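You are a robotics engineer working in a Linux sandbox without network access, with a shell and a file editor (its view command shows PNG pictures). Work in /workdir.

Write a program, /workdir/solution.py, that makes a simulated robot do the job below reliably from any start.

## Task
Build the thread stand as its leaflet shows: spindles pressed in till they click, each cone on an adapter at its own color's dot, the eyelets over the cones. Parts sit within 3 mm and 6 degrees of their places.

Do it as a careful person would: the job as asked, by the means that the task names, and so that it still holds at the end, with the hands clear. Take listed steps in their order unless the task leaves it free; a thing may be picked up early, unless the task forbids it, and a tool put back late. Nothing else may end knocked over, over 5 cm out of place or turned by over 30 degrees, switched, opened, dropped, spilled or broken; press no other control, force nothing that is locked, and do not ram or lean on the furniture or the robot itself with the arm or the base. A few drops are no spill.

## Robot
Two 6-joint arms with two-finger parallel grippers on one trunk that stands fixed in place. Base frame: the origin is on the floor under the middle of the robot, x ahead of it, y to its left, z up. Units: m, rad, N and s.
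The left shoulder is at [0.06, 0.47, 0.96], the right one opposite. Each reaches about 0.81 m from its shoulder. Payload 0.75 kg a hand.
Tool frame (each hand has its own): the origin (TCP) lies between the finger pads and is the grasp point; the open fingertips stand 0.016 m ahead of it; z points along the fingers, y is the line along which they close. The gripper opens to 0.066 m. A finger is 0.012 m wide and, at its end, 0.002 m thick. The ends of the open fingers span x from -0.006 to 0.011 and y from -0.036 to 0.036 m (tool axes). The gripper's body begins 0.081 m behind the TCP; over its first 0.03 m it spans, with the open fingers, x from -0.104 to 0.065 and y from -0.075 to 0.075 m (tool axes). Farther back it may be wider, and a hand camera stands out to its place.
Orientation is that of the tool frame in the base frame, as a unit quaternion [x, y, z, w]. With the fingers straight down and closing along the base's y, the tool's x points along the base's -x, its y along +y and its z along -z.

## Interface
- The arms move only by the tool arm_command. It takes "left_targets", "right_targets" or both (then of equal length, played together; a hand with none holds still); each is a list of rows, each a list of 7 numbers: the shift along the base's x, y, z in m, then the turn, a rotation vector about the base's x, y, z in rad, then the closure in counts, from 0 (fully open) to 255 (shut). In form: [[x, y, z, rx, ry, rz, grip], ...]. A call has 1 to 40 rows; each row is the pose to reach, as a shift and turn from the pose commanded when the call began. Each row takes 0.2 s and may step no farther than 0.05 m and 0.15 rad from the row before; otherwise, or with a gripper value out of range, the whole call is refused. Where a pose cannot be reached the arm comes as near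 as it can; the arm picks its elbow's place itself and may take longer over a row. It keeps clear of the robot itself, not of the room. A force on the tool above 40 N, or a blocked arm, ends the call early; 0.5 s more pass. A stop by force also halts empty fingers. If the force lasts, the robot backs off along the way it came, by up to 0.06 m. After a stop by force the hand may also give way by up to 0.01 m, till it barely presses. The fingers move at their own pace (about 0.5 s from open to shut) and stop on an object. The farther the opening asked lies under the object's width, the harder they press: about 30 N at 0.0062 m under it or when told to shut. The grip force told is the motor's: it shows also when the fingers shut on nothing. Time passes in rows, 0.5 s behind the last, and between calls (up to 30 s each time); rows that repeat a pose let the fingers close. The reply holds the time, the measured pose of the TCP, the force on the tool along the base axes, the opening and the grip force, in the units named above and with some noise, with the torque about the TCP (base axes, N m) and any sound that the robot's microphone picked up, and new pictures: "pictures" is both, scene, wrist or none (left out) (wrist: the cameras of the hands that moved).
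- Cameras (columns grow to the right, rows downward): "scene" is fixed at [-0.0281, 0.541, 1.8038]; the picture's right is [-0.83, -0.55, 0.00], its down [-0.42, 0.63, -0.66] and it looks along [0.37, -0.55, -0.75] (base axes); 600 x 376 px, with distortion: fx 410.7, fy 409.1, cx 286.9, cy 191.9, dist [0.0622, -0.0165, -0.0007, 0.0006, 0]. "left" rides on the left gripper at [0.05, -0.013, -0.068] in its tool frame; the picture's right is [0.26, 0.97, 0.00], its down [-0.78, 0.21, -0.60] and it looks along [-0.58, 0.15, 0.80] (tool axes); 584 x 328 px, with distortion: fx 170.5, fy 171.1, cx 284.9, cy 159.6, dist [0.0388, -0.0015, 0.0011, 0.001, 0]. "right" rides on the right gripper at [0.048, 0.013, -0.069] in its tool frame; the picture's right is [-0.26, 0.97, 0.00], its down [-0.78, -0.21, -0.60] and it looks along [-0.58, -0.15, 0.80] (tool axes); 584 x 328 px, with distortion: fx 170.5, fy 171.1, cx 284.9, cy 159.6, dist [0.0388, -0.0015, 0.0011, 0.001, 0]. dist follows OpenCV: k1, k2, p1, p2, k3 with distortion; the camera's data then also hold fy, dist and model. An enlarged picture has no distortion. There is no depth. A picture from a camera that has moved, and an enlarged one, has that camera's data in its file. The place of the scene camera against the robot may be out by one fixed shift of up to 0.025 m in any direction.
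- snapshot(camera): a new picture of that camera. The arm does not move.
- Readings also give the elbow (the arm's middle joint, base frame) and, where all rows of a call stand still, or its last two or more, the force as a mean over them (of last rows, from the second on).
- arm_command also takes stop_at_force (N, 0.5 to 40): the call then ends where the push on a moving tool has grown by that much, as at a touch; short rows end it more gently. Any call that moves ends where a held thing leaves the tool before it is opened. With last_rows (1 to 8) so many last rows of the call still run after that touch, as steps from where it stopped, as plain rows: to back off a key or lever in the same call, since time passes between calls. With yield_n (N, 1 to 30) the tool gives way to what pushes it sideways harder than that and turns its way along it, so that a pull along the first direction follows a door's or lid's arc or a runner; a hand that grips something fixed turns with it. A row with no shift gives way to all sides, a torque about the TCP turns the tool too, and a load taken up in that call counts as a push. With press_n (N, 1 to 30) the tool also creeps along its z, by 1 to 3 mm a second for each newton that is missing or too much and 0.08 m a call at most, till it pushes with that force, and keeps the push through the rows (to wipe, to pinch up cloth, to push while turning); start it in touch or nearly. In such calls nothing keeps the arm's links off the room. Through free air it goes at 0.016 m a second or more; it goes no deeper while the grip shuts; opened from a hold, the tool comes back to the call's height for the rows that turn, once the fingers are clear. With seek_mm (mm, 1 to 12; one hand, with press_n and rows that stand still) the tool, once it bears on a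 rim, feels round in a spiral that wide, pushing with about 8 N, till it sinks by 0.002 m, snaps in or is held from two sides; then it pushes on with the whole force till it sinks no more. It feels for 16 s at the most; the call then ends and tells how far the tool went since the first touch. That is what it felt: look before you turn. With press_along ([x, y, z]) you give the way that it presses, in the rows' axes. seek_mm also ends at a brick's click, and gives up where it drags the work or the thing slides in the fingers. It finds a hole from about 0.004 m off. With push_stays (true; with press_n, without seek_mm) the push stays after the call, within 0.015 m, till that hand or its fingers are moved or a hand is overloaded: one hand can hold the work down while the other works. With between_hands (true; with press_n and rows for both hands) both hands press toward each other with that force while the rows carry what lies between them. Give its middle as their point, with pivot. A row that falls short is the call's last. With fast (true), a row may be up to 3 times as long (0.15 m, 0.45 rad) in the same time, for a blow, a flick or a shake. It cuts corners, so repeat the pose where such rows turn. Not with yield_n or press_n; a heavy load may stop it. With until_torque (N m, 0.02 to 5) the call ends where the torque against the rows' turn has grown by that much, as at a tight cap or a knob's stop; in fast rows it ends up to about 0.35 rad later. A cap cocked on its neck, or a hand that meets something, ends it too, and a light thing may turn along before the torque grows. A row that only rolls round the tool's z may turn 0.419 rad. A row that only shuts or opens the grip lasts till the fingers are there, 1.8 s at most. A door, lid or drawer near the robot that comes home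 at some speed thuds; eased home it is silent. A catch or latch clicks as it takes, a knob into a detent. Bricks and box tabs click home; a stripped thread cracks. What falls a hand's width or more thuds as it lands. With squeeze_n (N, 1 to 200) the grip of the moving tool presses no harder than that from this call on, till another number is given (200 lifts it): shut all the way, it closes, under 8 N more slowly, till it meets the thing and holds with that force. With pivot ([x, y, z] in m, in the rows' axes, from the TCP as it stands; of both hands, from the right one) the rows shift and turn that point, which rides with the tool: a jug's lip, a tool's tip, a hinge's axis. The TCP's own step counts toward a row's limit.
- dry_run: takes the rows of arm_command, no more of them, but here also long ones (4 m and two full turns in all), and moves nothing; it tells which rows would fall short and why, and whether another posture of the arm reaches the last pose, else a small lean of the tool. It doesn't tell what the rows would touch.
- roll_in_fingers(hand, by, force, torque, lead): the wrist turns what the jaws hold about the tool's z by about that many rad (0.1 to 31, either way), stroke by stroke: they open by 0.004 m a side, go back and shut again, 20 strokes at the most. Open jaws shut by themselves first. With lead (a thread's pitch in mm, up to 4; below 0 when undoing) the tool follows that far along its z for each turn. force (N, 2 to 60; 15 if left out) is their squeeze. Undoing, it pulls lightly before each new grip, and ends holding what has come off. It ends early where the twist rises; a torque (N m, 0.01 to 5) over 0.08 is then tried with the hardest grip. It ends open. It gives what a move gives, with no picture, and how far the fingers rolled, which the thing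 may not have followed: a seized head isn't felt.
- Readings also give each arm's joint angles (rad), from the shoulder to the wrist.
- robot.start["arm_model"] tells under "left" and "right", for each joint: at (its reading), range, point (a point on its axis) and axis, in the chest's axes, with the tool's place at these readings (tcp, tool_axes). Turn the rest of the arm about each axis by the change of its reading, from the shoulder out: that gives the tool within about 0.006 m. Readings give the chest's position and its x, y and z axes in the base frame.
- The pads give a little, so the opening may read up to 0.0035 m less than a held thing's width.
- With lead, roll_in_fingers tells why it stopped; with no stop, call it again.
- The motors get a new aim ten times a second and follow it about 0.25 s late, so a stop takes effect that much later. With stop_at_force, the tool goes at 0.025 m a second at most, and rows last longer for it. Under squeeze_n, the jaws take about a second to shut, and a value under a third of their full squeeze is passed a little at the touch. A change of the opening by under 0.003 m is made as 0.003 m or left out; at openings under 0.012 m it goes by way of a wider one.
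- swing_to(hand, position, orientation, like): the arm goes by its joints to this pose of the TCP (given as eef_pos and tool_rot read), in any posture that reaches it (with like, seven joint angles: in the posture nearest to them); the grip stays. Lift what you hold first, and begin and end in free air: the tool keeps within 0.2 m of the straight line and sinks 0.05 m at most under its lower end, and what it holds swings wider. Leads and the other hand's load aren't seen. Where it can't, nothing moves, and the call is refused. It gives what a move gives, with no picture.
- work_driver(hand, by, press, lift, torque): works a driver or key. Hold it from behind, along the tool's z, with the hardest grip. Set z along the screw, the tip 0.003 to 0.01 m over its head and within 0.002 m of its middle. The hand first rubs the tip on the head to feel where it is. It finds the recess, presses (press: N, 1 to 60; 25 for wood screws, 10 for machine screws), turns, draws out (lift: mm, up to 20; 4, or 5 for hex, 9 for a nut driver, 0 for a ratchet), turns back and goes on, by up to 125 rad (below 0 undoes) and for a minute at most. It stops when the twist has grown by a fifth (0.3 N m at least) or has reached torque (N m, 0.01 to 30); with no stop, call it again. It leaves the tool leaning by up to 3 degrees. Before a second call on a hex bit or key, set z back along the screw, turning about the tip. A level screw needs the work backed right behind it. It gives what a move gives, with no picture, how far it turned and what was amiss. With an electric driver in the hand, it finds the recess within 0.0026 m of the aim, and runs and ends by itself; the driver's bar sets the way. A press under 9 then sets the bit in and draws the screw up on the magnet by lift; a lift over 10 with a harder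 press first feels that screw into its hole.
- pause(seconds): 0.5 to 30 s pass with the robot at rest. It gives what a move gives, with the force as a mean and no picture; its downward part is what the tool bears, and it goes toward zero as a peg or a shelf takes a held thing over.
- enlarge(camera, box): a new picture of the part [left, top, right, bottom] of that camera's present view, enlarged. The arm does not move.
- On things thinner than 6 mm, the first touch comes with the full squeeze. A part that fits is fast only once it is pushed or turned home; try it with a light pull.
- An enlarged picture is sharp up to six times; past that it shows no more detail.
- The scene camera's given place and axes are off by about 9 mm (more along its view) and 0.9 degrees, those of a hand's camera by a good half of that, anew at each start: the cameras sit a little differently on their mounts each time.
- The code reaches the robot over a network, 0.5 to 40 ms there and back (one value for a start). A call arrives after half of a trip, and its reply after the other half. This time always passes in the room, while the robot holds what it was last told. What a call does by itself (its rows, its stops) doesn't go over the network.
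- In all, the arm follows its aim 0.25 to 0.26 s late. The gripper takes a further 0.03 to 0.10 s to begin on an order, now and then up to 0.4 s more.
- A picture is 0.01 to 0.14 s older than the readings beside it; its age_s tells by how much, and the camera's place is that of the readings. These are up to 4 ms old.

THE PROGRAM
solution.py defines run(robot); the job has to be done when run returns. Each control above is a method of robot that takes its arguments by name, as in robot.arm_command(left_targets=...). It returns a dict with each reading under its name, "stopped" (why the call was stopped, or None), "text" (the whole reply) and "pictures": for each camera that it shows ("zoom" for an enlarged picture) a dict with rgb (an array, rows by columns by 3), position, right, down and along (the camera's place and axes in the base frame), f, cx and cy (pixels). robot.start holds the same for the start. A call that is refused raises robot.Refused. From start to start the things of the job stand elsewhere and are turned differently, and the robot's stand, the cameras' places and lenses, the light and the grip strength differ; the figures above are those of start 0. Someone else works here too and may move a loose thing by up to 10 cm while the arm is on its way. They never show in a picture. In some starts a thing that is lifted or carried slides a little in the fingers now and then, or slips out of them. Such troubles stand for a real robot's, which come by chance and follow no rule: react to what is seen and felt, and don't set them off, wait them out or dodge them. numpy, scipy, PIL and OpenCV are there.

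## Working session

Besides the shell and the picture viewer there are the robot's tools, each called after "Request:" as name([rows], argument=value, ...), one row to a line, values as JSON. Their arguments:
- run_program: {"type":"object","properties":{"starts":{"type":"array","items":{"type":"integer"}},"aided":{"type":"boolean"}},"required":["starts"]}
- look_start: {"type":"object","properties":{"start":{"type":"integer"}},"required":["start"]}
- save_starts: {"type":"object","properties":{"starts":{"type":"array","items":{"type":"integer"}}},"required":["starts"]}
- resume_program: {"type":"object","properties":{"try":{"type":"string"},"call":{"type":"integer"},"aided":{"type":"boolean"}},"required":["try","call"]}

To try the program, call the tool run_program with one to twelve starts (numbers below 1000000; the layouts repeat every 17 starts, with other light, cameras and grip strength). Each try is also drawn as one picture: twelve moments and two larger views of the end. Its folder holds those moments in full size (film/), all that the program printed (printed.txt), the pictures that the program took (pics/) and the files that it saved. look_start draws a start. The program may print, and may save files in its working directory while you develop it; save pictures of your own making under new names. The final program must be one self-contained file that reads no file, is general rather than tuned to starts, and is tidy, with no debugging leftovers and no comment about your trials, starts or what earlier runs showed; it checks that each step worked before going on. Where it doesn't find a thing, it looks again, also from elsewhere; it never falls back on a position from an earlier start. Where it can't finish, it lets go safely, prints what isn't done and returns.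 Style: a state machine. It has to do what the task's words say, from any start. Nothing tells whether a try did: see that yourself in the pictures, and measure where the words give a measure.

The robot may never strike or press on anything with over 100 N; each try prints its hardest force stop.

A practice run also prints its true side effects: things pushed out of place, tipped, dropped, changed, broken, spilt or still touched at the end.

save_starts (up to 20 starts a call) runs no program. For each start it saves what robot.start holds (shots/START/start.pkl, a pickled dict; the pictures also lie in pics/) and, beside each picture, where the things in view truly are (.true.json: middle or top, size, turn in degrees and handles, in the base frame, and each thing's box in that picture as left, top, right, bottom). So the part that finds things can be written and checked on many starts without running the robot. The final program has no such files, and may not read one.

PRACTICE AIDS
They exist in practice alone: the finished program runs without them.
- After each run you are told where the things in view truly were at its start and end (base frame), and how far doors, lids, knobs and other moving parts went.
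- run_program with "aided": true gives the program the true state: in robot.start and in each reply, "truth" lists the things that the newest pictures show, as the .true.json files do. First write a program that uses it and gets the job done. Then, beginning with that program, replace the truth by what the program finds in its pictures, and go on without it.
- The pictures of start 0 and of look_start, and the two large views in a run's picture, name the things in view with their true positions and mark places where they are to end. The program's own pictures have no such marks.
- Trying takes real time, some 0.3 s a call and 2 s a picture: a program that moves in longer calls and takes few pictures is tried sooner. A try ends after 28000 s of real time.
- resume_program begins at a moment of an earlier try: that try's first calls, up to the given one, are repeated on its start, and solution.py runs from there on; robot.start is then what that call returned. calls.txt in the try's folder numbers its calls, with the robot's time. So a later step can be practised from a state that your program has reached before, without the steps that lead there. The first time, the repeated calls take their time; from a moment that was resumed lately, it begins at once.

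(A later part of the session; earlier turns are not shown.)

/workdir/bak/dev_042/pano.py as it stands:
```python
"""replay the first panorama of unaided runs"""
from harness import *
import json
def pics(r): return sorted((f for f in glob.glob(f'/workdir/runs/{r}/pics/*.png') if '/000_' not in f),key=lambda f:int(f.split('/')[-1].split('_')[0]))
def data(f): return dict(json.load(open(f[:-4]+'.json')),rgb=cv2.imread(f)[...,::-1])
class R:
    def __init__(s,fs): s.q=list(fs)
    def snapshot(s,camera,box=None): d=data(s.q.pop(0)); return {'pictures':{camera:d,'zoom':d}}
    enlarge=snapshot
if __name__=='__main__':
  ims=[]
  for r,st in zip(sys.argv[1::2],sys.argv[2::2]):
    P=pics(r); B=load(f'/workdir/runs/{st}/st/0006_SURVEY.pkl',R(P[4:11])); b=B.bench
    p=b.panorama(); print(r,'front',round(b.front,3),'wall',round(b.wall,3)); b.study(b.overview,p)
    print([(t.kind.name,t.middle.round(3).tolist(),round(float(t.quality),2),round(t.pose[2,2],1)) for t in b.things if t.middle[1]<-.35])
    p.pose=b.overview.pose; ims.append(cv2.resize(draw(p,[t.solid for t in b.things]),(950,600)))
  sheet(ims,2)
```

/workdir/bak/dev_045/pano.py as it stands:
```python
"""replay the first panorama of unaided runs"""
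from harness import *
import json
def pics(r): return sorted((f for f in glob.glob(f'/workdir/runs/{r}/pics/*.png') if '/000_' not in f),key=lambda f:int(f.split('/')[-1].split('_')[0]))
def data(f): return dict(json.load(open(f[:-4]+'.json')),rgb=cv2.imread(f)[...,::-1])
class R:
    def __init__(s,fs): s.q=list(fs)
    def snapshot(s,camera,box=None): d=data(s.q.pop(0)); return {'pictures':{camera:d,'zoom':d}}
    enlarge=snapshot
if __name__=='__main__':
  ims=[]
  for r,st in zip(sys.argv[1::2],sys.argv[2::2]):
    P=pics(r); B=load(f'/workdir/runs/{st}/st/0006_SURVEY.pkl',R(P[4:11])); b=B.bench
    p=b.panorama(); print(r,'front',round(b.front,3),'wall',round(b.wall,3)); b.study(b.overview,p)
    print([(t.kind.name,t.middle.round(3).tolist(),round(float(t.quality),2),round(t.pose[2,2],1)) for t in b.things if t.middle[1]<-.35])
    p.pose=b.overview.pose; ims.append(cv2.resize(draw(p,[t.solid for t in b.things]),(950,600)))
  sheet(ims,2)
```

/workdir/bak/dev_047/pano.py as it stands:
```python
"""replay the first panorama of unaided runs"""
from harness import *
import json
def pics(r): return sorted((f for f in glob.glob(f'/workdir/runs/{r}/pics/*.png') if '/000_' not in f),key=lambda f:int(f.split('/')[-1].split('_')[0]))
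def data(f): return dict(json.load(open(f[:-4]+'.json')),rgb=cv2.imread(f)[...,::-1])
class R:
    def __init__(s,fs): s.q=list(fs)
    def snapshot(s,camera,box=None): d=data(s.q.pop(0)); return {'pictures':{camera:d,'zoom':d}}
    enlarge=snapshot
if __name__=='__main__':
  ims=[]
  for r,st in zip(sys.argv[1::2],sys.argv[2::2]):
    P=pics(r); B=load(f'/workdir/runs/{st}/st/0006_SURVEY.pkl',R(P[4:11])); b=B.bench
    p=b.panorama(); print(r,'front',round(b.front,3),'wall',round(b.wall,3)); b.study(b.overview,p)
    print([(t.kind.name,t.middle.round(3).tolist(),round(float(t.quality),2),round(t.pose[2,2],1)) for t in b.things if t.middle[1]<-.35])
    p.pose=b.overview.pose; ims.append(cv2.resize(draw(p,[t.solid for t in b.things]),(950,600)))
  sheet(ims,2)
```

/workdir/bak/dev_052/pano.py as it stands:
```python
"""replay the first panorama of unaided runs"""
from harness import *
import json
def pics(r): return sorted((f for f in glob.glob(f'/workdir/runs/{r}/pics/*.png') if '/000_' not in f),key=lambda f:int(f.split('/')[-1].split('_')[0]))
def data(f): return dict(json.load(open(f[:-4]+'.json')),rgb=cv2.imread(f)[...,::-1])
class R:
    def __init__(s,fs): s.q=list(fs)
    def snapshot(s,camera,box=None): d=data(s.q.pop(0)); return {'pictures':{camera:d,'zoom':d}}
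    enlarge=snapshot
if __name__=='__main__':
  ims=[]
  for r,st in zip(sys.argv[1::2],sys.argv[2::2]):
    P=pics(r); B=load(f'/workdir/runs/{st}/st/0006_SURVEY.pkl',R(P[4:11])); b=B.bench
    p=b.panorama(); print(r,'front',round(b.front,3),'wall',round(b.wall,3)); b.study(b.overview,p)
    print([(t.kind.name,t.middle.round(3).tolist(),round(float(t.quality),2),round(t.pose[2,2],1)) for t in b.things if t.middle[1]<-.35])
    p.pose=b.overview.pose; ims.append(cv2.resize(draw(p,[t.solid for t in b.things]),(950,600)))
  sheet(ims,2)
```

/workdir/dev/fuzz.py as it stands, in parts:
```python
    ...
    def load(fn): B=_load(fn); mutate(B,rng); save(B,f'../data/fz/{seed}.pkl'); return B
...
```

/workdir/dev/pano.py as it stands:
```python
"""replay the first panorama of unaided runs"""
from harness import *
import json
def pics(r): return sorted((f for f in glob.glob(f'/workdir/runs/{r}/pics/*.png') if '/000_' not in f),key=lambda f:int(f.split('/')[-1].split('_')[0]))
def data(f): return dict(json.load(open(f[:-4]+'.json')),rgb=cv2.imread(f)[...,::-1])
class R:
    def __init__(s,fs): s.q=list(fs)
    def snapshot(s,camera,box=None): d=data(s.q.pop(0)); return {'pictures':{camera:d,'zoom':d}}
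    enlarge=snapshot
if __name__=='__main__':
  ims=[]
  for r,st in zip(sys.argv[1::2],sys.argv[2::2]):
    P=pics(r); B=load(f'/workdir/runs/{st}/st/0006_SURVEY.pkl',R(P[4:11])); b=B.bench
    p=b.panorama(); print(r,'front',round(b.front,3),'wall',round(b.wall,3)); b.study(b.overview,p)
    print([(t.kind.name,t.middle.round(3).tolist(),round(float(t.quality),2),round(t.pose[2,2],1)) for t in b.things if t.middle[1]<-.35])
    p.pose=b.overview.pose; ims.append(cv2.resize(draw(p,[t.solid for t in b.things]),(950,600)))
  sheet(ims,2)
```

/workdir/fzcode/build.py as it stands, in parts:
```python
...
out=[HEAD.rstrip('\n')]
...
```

View /workdir/runs/053_start620/film.png

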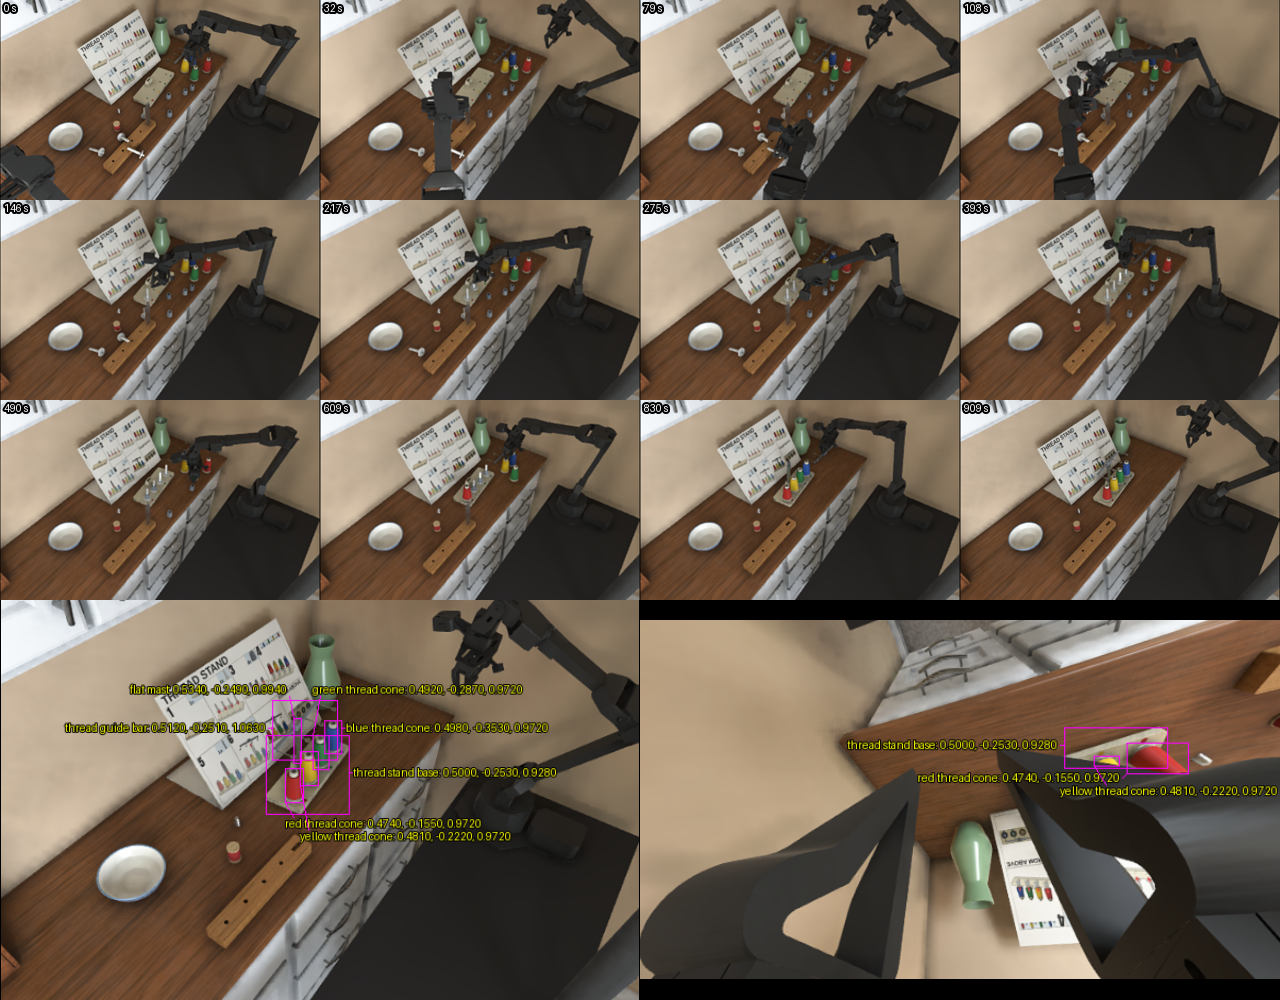

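```bash
cd /workdir/dev; cat > z19.py <<'EOF'
from pano import *
r=sys.argv[1]; P=pics(r)
calls=[l.split() for l in open(f'/workdir/runs/{r}/calls.txt') if l[0].isdigit()]
shots=[c for c in calls if c[3]!='arm_command']; out=[]; 
for c,f in zip(shots,P):
    d=json.load(open(f[:-4]+'.json')); p=d['position']
    out.append((float(c[1]),'S' if p[2]>1.5 else f'{p[0]:.2f},{p[1]:.2f},{p[2]:.2f}'))
a,b=map(float,sys.argv[2:4]); print(r,' '.join(f'{t:.0f}:{s}' for t,s in out if a<t<b))
EOF
python z19.py 053_start620 670 800; python z19.py 053_start622 350 870;  python z19.py 053_start625 380 922
```

```text
053_start620 674:0.43,-0.30,1.05 678:0.42,-0.30,1.10 682:0.37,-0.49,1.08 686:0.39,-0.45,1.08 688:0.40,-0.45,1.05 693:0.41,-0.45,1.07 696:0.43,-0.37,1.15 697:S 699:0.31,-0.40,1.25 702:S 702:S 702:S 702:S 702:S 702:S 702:S 702:S 710:0.30,0.35,1.21 714:0.33,0.20,1.20 724:0.29,-0.44,1.21 727:0.31,-0.33,1.20 730:0.34,-0.20,1.21 740:0.40,-0.55,1.00 743:0.41,-0.54,0.98 748:0.42,-0.53,1.00 756:0.52,-0.39,1.14 758:0.52,-0.39,1.14 758:S 758:0.52,-0.39,1.14 764:0.52,-0.39,1.10 767:0.52,-0.39,1.10 768:0.52,-0.39,1.09 770:0.52,-0.39,1.08 774:0.52,-0.39,1.07 778:0.52,-0.44,1.10 788:0.27,-0.02,1.09 790:0.29,-0.02,1.06 797:0.30,-0.02,1.08
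053_start622 352:0.42,-0.17,1.09 353:0.42,-0.17,1.08 355:0.42,-0.17,1.08 356:0.42,-0.17,1.07 365:0.42,-0.17,1.02 369:0.42,-0.17,1.08 377:0.30,-0.39,1.06 379:0.30,-0.39,1.03 384:0.30,-0.39,1.04 390:0.41,-0.23,1.10 391:0.41,-0.23,1.10 391:S 391:0.41,-0.23,1.10 394:0.41,-0.24,1.09 395:0.41,-0.24,1.09 397:0.41,-0.24,1.08 405:0.41,-0.24,1.03 409:0.41,-0.24,1.08 410:S 416:0.30,-0.30,1.06 420:S 420:S 420:S 420:S 420:S 420:S 420:S 429:0.23,0.37,1.21 432:0.27,0.22,1.21 442:0.22,-0.45,1.20 445:0.24,-0.34,1.20 448:0.26,-0.21,1.20 460:0.31,-0.24,1.06 462:0.31,-0.24,1.03 467:0.31,-0.25,1.04 471:0.41,-0.32,1.10 472:0.41,-0.32,1.10 472:S 473:0.41,-0.32,1.10 475:0.41,-0.31,1.09 478:0.41,-0.31,1.09 480:0.41,-0.31,1.08 481:0.41,-0.31,1.08 488:0.41,-0.31,1.03 492:0.41,-0.31,1.08 492:S 500:0.30,-0.12,1.06 502:0.30,-0.12,1.03 507:0.30,-0.12,1.04 513:0.40,-0.37,1.10 514:0.40,-0.37,1.10 514:S 514:0.40,-0.37,1.10 517:0.39,-0.36,1.09 520:0.40,-0.36,1.09 521:0.40,-0.36,1.08 523:0.40,-0.36,1.08 530:0.40,-0.37,1.03 534:0.40,-0.36,1.08 540:0.29,-0.59,1.06 542:0.30,-0.60,1.03 550:S 550:S 550:S 550:S 550:S 550:S 550:S 558:0.23,0.37,1.21 561:0.27,0.22,1.21 571:0.22,-0.44,1.20 574:0.24,-0.34,1.20 577:0.27,-0.21,1.20 587:0.40,-0.61,1.05 589:0.40,-0.62,1.02 595:0.41,-0.63,1.03 607:0.39,-0.11,1.04 614:0.39,-0.10,1.05 625:0.33,-0.28,1.00 627:0.34,-0.26,0.98 632:0.34,-0.24,1.01 641:0.42,-0.17,1.14 642:0.42,-0.17,1.14 642:S 642:0.42,-0.17,1.14 648:0.42,-0.17,1.10 650:0.42,-0.17,1.09 651:0.42,-0.17,1.08 655:0.41,-0.17,1.07 660:0.37,-0.16,1.09 669:0.36,-0.45,1.08 671:0.37,-0.45,1.05 677:0.37,-0.45,1.07 681:0.40,-0.26,1.12 682:0.40,-0.26,1.12 682:S 682:0.40,-0.26,1.12 688:0.40,-0.26,1.08 691:0.40,-0.26,1.08 694:0.40,-0.26,1.08 697:0.40,-0.26,1.08 699:0.40,-0.26,1.08 700:0.40,-0.26,1.07 704:0.40,-0.26,1.05 708:0.39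,-0.27,1.11 714:0.28,-0.48,1.08 716:0.29,-0.47,1.05 721:0.30,-0.48,1.06 725:0.39,-0.31,1.12 726:0.39,-0.31,1.12 726:S 726:0.39,-0.31,1.12 732:0.39,-0.31,1.08 734:0.39,-0.31,1.07 736:0.39,-0.31,1.07 740:0.39,-0.31,1.05 744:0.37,-0.31,1.10 749:0.34,-0.53,1.08 750:0.35,-0.53,1.05 757:0.36,-0.53,1.06 761:0.38,-0.36,1.12 762:0.38,-0.36,1.12 762:S 763:0.38,-0.36,1.12 768:0.38,-0.36,1.08 770:0.38,-0.36,1.07 772:0.38,-0.36,1.07 776:0.38,-0.36,1.05 780:0.36,-0.36,1.10 788:0.26,-0.00,1.09 790:0.28,-0.01,1.06 795:0.29,-0.01,1.08 801:0.42,-0.24,1.08 802:0.42,-0.24,1.08 802:S 802:0.42,-0.24,1.08 805:0.43,-0.24,1.07 808:0.42,-0.24,1.07 810:0.42,-0.24,1.07 812:0.42,-0.24,1.07 812:S 813:0.42,-0.24,1.06 814:S 817:0.42,-0.24,1.04 818:S 822:0.40,-0.24,1.08 829:0.42,-0.51,1.02 830:0.44,-0.51,0.99 836:0.45,-0.51,1.01 842:0.42,-0.24,1.15 843:0.42,-0.24,1.15 843:S 844:0.42,-0.24,1.15 846:0.42,-0.25,1.14 850:0.43,-0.25,1.15 851:0.43,-0.25,1.14 853:0.43,-0.25,1.14 856:0.43,-0.25,1.13 858:S 862:0.40,-0.25,1.18
053_start625 380:0.47,-0.13,1.14 400:0.47,-0.11,1.13 408:0.41,-0.34,1.06 409:0.41,-0.34,1.06 409:S 409:0.41,-0.34,1.06 412:0.41,-0.35,1.04 415:0.41,-0.35,1.04 416:0.41,-0.34,1.04 418:0.41,-0.34,1.03 422:0.41,-0.35,1.03 424:0.41,-0.35,1.03 430:0.39,-0.35,1.08 437:0.33,-0.29,1.04 439:0.33,-0.28,1.01 444:0.34,-0.28,1.03 449:0.45,-0.18,1.09 450:0.45,-0.18,1.09 450:S 450:0.45,-0.18,1.09 453:0.45,-0.18,1.08 456:0.45,-0.18,1.07 458:0.45,-0.18,1.07 459:0.45,-0.18,1.07 461:0.45,-0.18,1.06 470:0.45,-0.18,1.01 475:0.43,-0.19,1.07 481:0.34,-0.22,1.06 483:0.34,-0.22,1.03 489:0.34,-0.22,1.04 493:0.45,-0.21,1.10 493:0.45,-0.21,1.10 493:S 494:0.45,-0.21,1.10 496:0.44,-0.20,1.09 499:0.44,-0.20,1.09 502:0.44,-0.20,1.09 504:0.44,-0.20,1.08 506:0.44,-0.20,1.08 507:0.44,-0.20,1.07 515:0.44,-0.20,1.02 520:0.44,-0.20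,1.08 527:0.34,-0.34,1.06 532:0.35,-0.27,1.06 534:0.35,-0.27,1.03 540:0.35,-0.27,1.04 544:0.45,-0.29,1.10 545:0.45,-0.29,1.10 545:S 546:0.45,-0.29,1.10 548:0.44,-0.29,1.09 551:0.44,-0.29,1.09 553:0.44,-0.29,1.08 554:0.44,-0.29,1.08 563:0.44,-0.29,1.03 567:0.44,-0.29,1.08 567:S 575:0.37,-0.08,1.06 577:0.37,-0.08,1.03 582:0.37,-0.08,1.04 587:0.43,-0.34,1.10 588:0.43,-0.34,1.10 588:S 588:0.43,-0.34,1.10 591:0.43,-0.34,1.09 594:0.43,-0.34,1.09 597:0.43,-0.34,1.09 599:0.43,-0.34,1.08 600:0.43,-0.34,1.08 607:0.43,-0.34,1.02 612:0.42,-0.34,1.08 620:0.50,-0.52,1.06 622:0.50,-0.53,1.03 627:0.50,-0.54,1.05 636:0.43,-0.17,1.10 637:0.43,-0.17,1.10 637:S 637:0.43,-0.17,1.10 643:0.43,-0.17,1.06 646:0.43,-0.17,1.06 648:0.43,-0.17,1.05 649:0.43,-0.17,1.05 653:0.43,-0.17,1.03 658:0.41,-0.19,1.08 663:0.43,-0.43,1.08 665:0.43,-0.43,1.05 670:0.44,-0.43,1.06 675:0.43,-0.23,1.12 676:0.43,-0.23,1.12 676:S 676:0.43,-0.23,1.12 682:0.43,-0.23,1.08 684:0.43,-0.23,1.07 685:0.43,-0.23,1.06 690:0.43,-0.23,1.05 694:0.42,-0.24,1.10 698:0.34,-0.41,1.08 701:0.35,-0.41,1.05 706:0.35,-0.41,1.07 713:S 713:S 713:S 713:S 713:S 713:S 713:S 723:0.28,0.36,1.21 726:0.31,0.21,1.21 738:0.27,-0.45,1.21 741:0.29,-0.34,1.21 744:0.31,-0.20,1.21 753:0.28,-0.29,1.01 755:0.29,-0.30,0.98 761:0.31,-0.30,1.00 770:0.50,-0.31,1.14 771:0.50,-0.31,1.14 771:S 771:0.50,-0.31,1.14 777:0.50,-0.31,1.09 777:S 779:0.50,-0.31,1.09 780:0.50,-0.31,1.08 785:0.50,-0.31,1.07 789:0.50,-0.36,1.09 796:0.36,-0.52,1.08 798:0.36,-0.52,1.05 805:0.37,-0.52,1.07 809:0.41,-0.35,1.12 810:0.41,-0.35,1.12 810:S 810:0.41,-0.35,1.12 816:0.41,-0.34,1.08 820:0.41,-0.34,1.08 821:0.41,-0.34,1.07 823:0.41,-0.34,1.06 827:0.41,-0.34,1.05 831:0.40,-0.35,1.10 839:0.29,-0.04,1.09 841:0.31,-0.04,1.06 846:0.32,-0.03,1.08 852:0.46,-0.22,1.08 852:0.46,-0.22,1.08 852:S 852:0.46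,-0.22,1.08 855:0.46,-0.22,1.07 855:S 858:0.46,-0.22,1.07 858:S 861:0.46,-0.22,1.07 861:S 863:0.46,-0.22,1.07 863:S 864:0.46,-0.22,1.06 864:S 868:0.46,-0.22,1.04 868:S 873:0.43,-0.22,1.08 880:0.51,-0.51,1.02 882:0.53,-0.51,1.00 890:0.54,-0.51,1.01 896:0.45,-0.22,1.15 898:0.45,-0.22,1.15 898:S 898:0.45,-0.22,1.15 901:0.46,-0.22,1.14 904:0.46,-0.22,1.15 906:0.46,-0.22,1.14 908:0.46,-0.22,1.13 911:0.46,-0.22,1.13 914:S 917:0.44,-0.21,1.17
```

```bash
cd /workdir/dev; python z10.py 053_start620 685 701; cp ../v/a.png ../v/s620a.png; python z10.py 053_start620 723 749; cp ../v/a.png ../v/s620b.png; python z10.py 053_start622 539 551; cp ../v/a.png ../v/s622a.png;  python z10.py 053_start622 570 633; cp ../v/a.png ../v/s622b.png; python z10.py 053_start625 697 714; cp ../v/a.png ../v/s625a.png; python z10.py 053_start625 737 762; cp ../v/a.png ../v/s625b.png; python - <<'EOF'
import cv2,numpy as np
for s in ('620','622','625'):
    a,b=cv2.imread(f'/workdir/v/s{s}a.png'),cv2.imread(f'/workdir/v/s{s}b.png')
    w=max(a.shape[1],b.shape[1]); pad=lambda m:np.pad(m,((0,0),(0,w-m.shape[1]),(0,0)))
    cv2.imwrite(f'/workdir/v/s{s}.png',np.vstack([pad(a)[:500],pad(b)[:750]]))
EOF
```

```text
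6
6
9
11
10
6
```

View /workdir/v/s620.png

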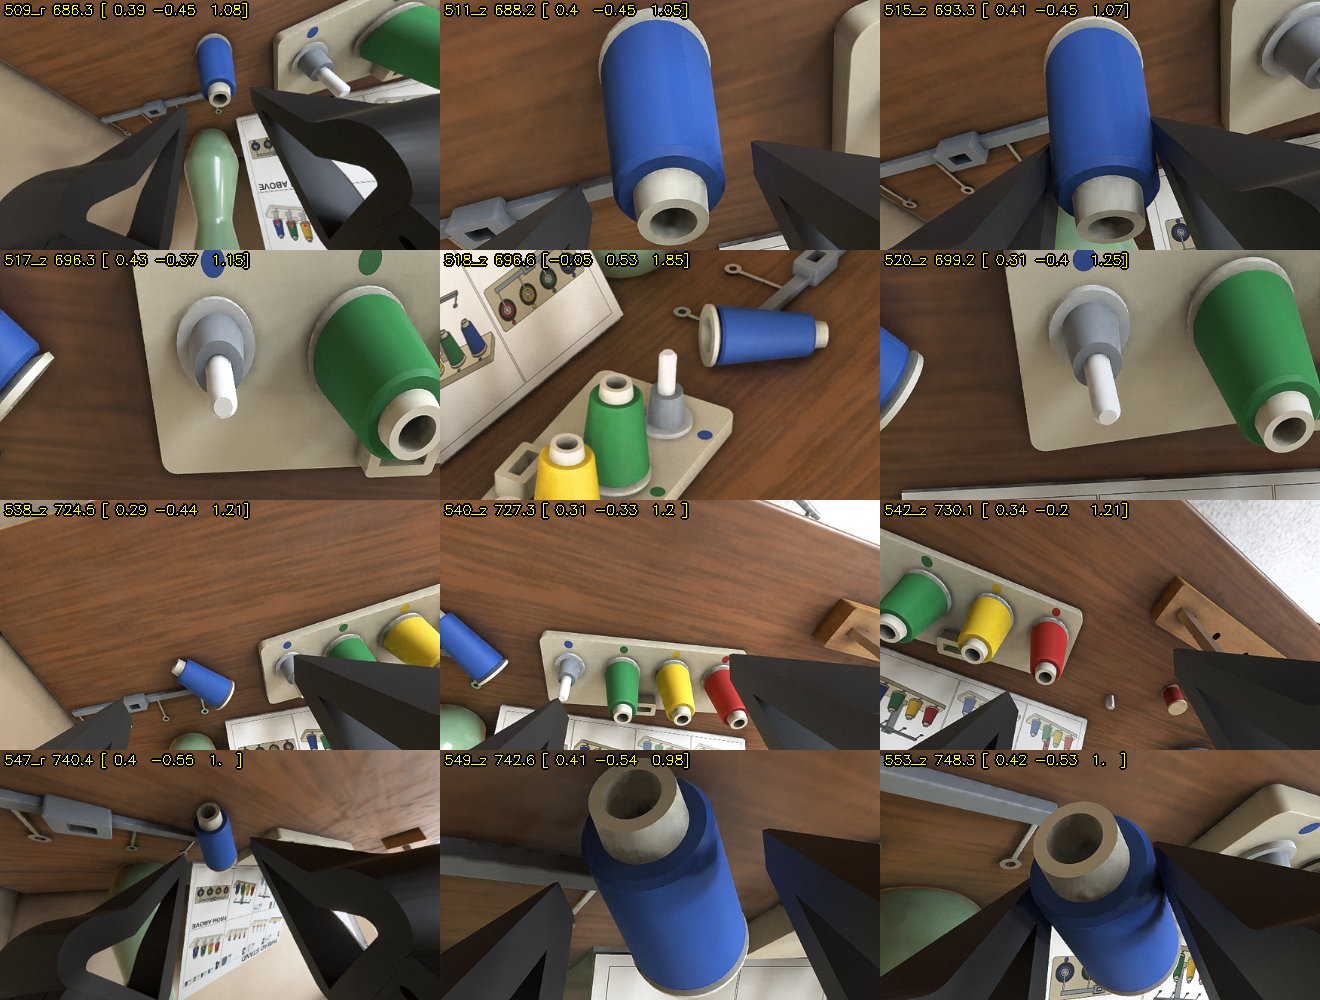

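View /workdir/v/s622.png

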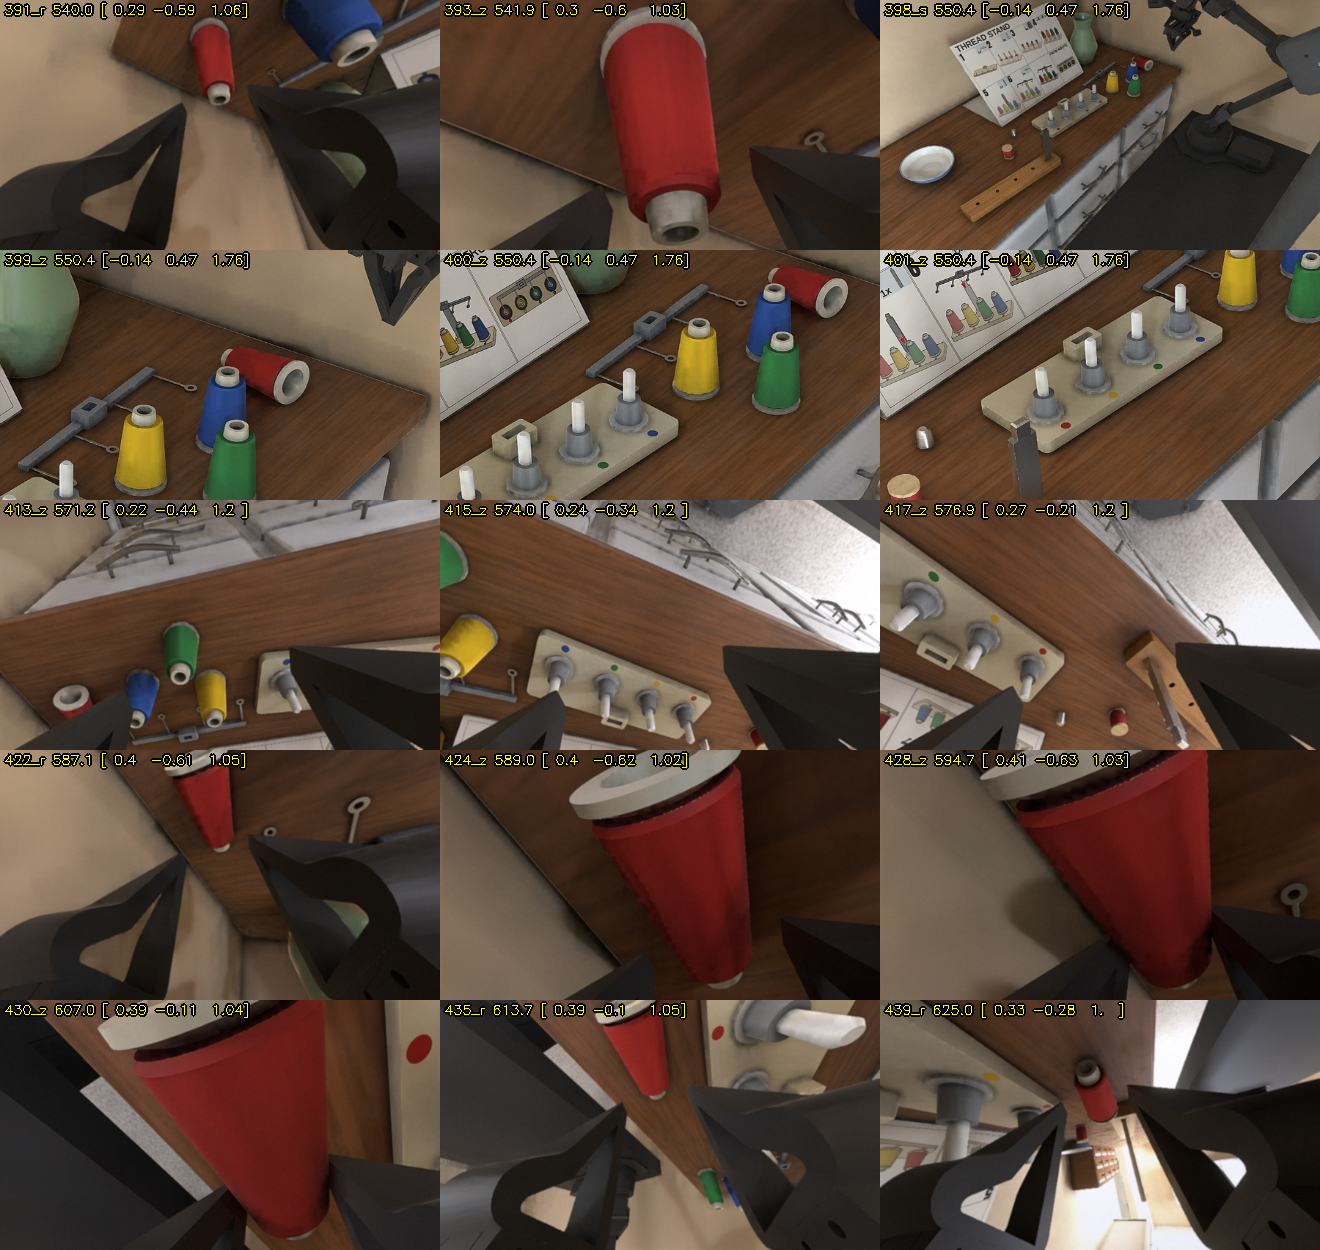

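View /workdir/v/s625.png

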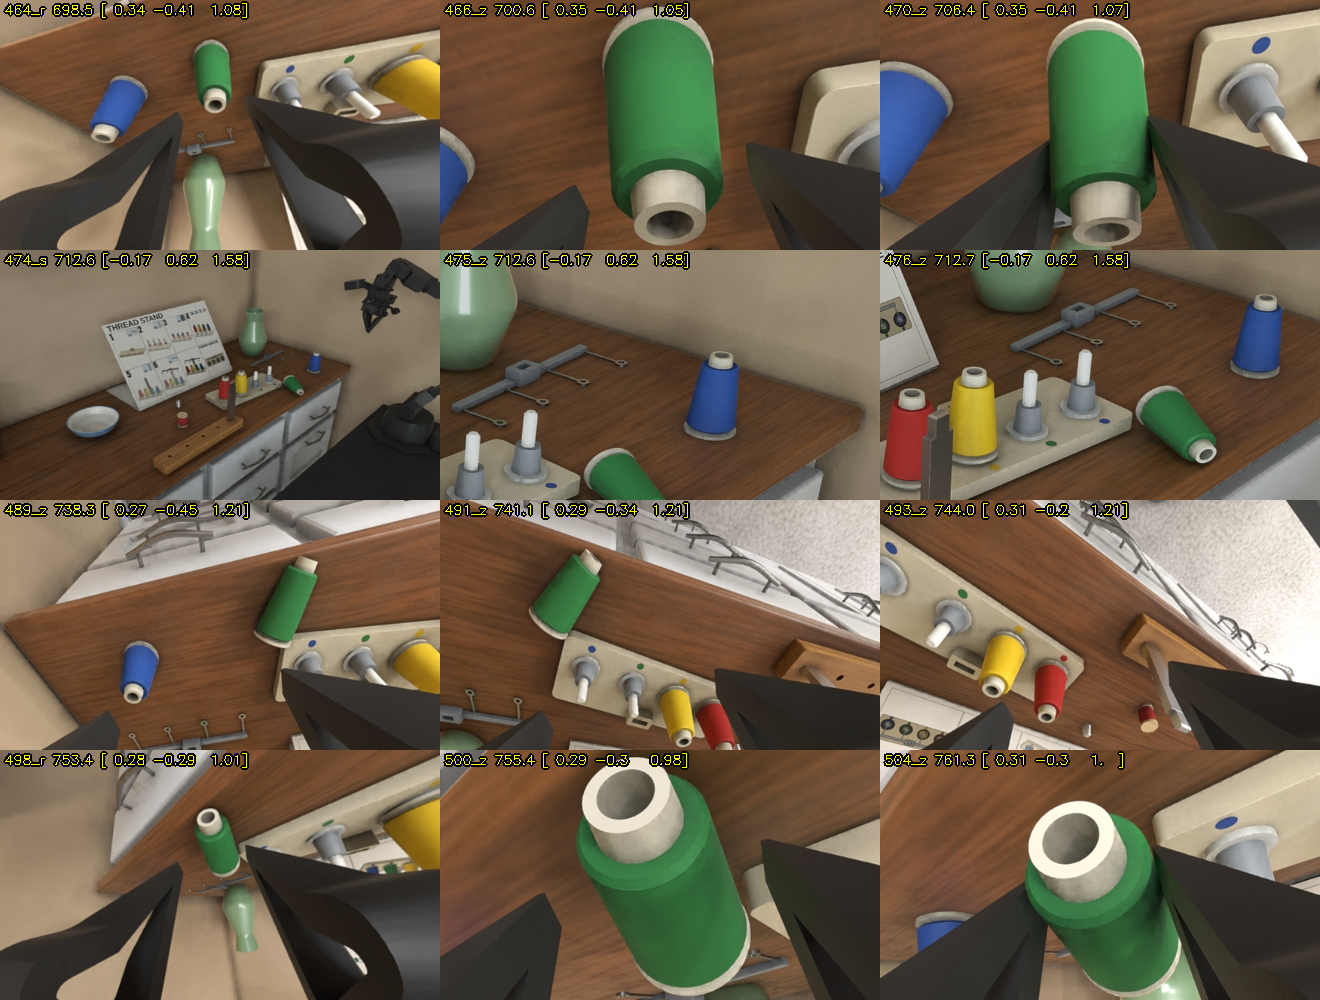

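```bash
cd /workdir; grep -E '^(39[0-9]|42[2-9]) ' runs/053_start622/calls.txt; cmp solution.py bak/solution_v6.py && cmp solution.py runs/053_start629/solution.py && echo "same file as tried"; echo; grep -n -E '^(import|from) ' solution.py; echo; grep -n -i -E 'open\(|pickle|truth|/workdir|imwrite|imread|debug|todo|start [0-9]|trial' solution.py; echo '-- prints'; grep -n 'print(' solution.py; echo '-- comments'; grep -n '#' solution.py | grep -v -- '# ----' | cut -c1-170; head -12 solution.py
```

```text
390 607.0 s arm_command
391 607.0 s enlarge
392 610.5 s arm_command
393 611.6 s arm_command
394 613.7 s arm_command
395 613.7 s snapshot
396 623.2 s arm_command
397 624.1 s arm_command
398 625.0 s arm_command
399 625.0 s snapshot
422 655.4 s enlarge
423 656.3 s arm_command
424 657.4 s arm_command
425 659.5 s arm_command
426 659.6 s enlarge
427 668.4 s arm_command
428 669.3 s arm_command
429 669.3 s snapshot
same file as tried

7:from collections import namedtuple
8:from dataclasses import dataclass
9:from enum import Enum, auto
10:from functools import cached_property, lru_cache
11:from itertools import permutations
13:import cv2
14:import numpy as np
15:from scipy.spatial import ConvexHull
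16:from scipy.spatial.transform import Rotation

-- prints
452:        tone, (x, y) = self.tone[::4, ::4], self.footprint(4)
494:    def footprint(self, step):
501:        x, y = self.footprint(4)
2024:            print(f"{self.state.name.lower()}: {setback}")
2527:    print("not fitted: " + ", ".join(undone) if undone else "the thread stand is built")
-- comments
93:# The joints' ranges, drawn in to keep off a straight elbow and a straight wrist.
411:# Middle and tolerance of each material's warmth, hue and lightness (logarithms), against the table's.
537:                # The constant is 0.7 of the mean over all directions, so that mere clutter scores little.
868:# How far each joint gives to gravity for each metre that upper arm, forearm and hand reach out from it.
870:# How far each joint trails its aim when it bears no load.
875:# How far each joint is drawn back before a stroke, so that it has got going when it arrives.
877:STRETCHED = 0.42  # an elbow straighter than this no longer follows its aim
1177:# The table's far left corner is for the chest of drawers: it is neither searched nor entered.
1182:# How a spindle stands whose peg has caught in a hole: leaning till the rim of its flange bears.
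1195:        self.give = 0.0  # how far the fingers may shove a low, light thing
1259:            # The top's front face is of the same wood, so the nearest of these pixels show its lower edge.
1304:        # The first one measured sets the view for the others; where many of them then fail, another goes first,
1305:        # and what has been learnt of the fixed camera is doubted again.
1526:# The least room, and ample room, for the fingers, the rest of the hand, the forearm and a load.
1530:# Where each shape may be gripped: the point and the width (mm), the jaws' turn (degrees), and how bad a place it is.
1646:        if estimates[index] + extra < best.cost:  # The surcharge is slow to work out.
1680:    # What handing over from each grip costs beyond the best case; it is much the same for any seat.
1861:        # Failing those, it is let go aslant with its lowest point on the table, and settles by itself.
1977:    seat: np.ndarray  # its pose on the host
1978:    lead: float  # how far it slides on
1979:    funnel: float  # how far off its line it is still guided on
1980:    play: float  # how much it can tilt once it is home
1981:    pushes: tuple  # the forces to try, in turn
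1982:    skirt: float = 0.0  # how far it comes down over its host before it is guided
2023:        except Exception as setback:  # A refused call or a failed computation is a setback like any other.
2088:        if self.setbacks % 3 == 2:  # A false sighting would keep the true part from being looked for.
"""Builds the thread stand: spindles, adapters, cones, mast and guide bar, in the leaflet's order.

The parts are found by fitting their shapes to the pictures. One filter keeps the poses of all things together with
the errors of arms and cameras, so that each part is steered by where it is seen against its seat. The job itself is
the state machine `Builder` at the end.
"""
from collections import namedtuple
from dataclasses import dataclass
from enum import Enum, auto
from functools import cached_property, lru_cache
from itertools import permutations
```

```bash
cd /workdir; awk '$2>538 && $2<551' runs/053_start622/calls.txt | head -12
```

```text
351 538.8 s arm_command
352 540.0 s arm_command
353 540.0 s snapshot
354 541.9 s arm_command
355 541.9 s enlarge
356 544.2 s arm_command
357 545.3 s arm_command
358 547.0 s arm_command
359 550.3 s arm_command
360 550.4 s snapshot
361 550.4 s enlarge
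362 550.4 s enlarge
```

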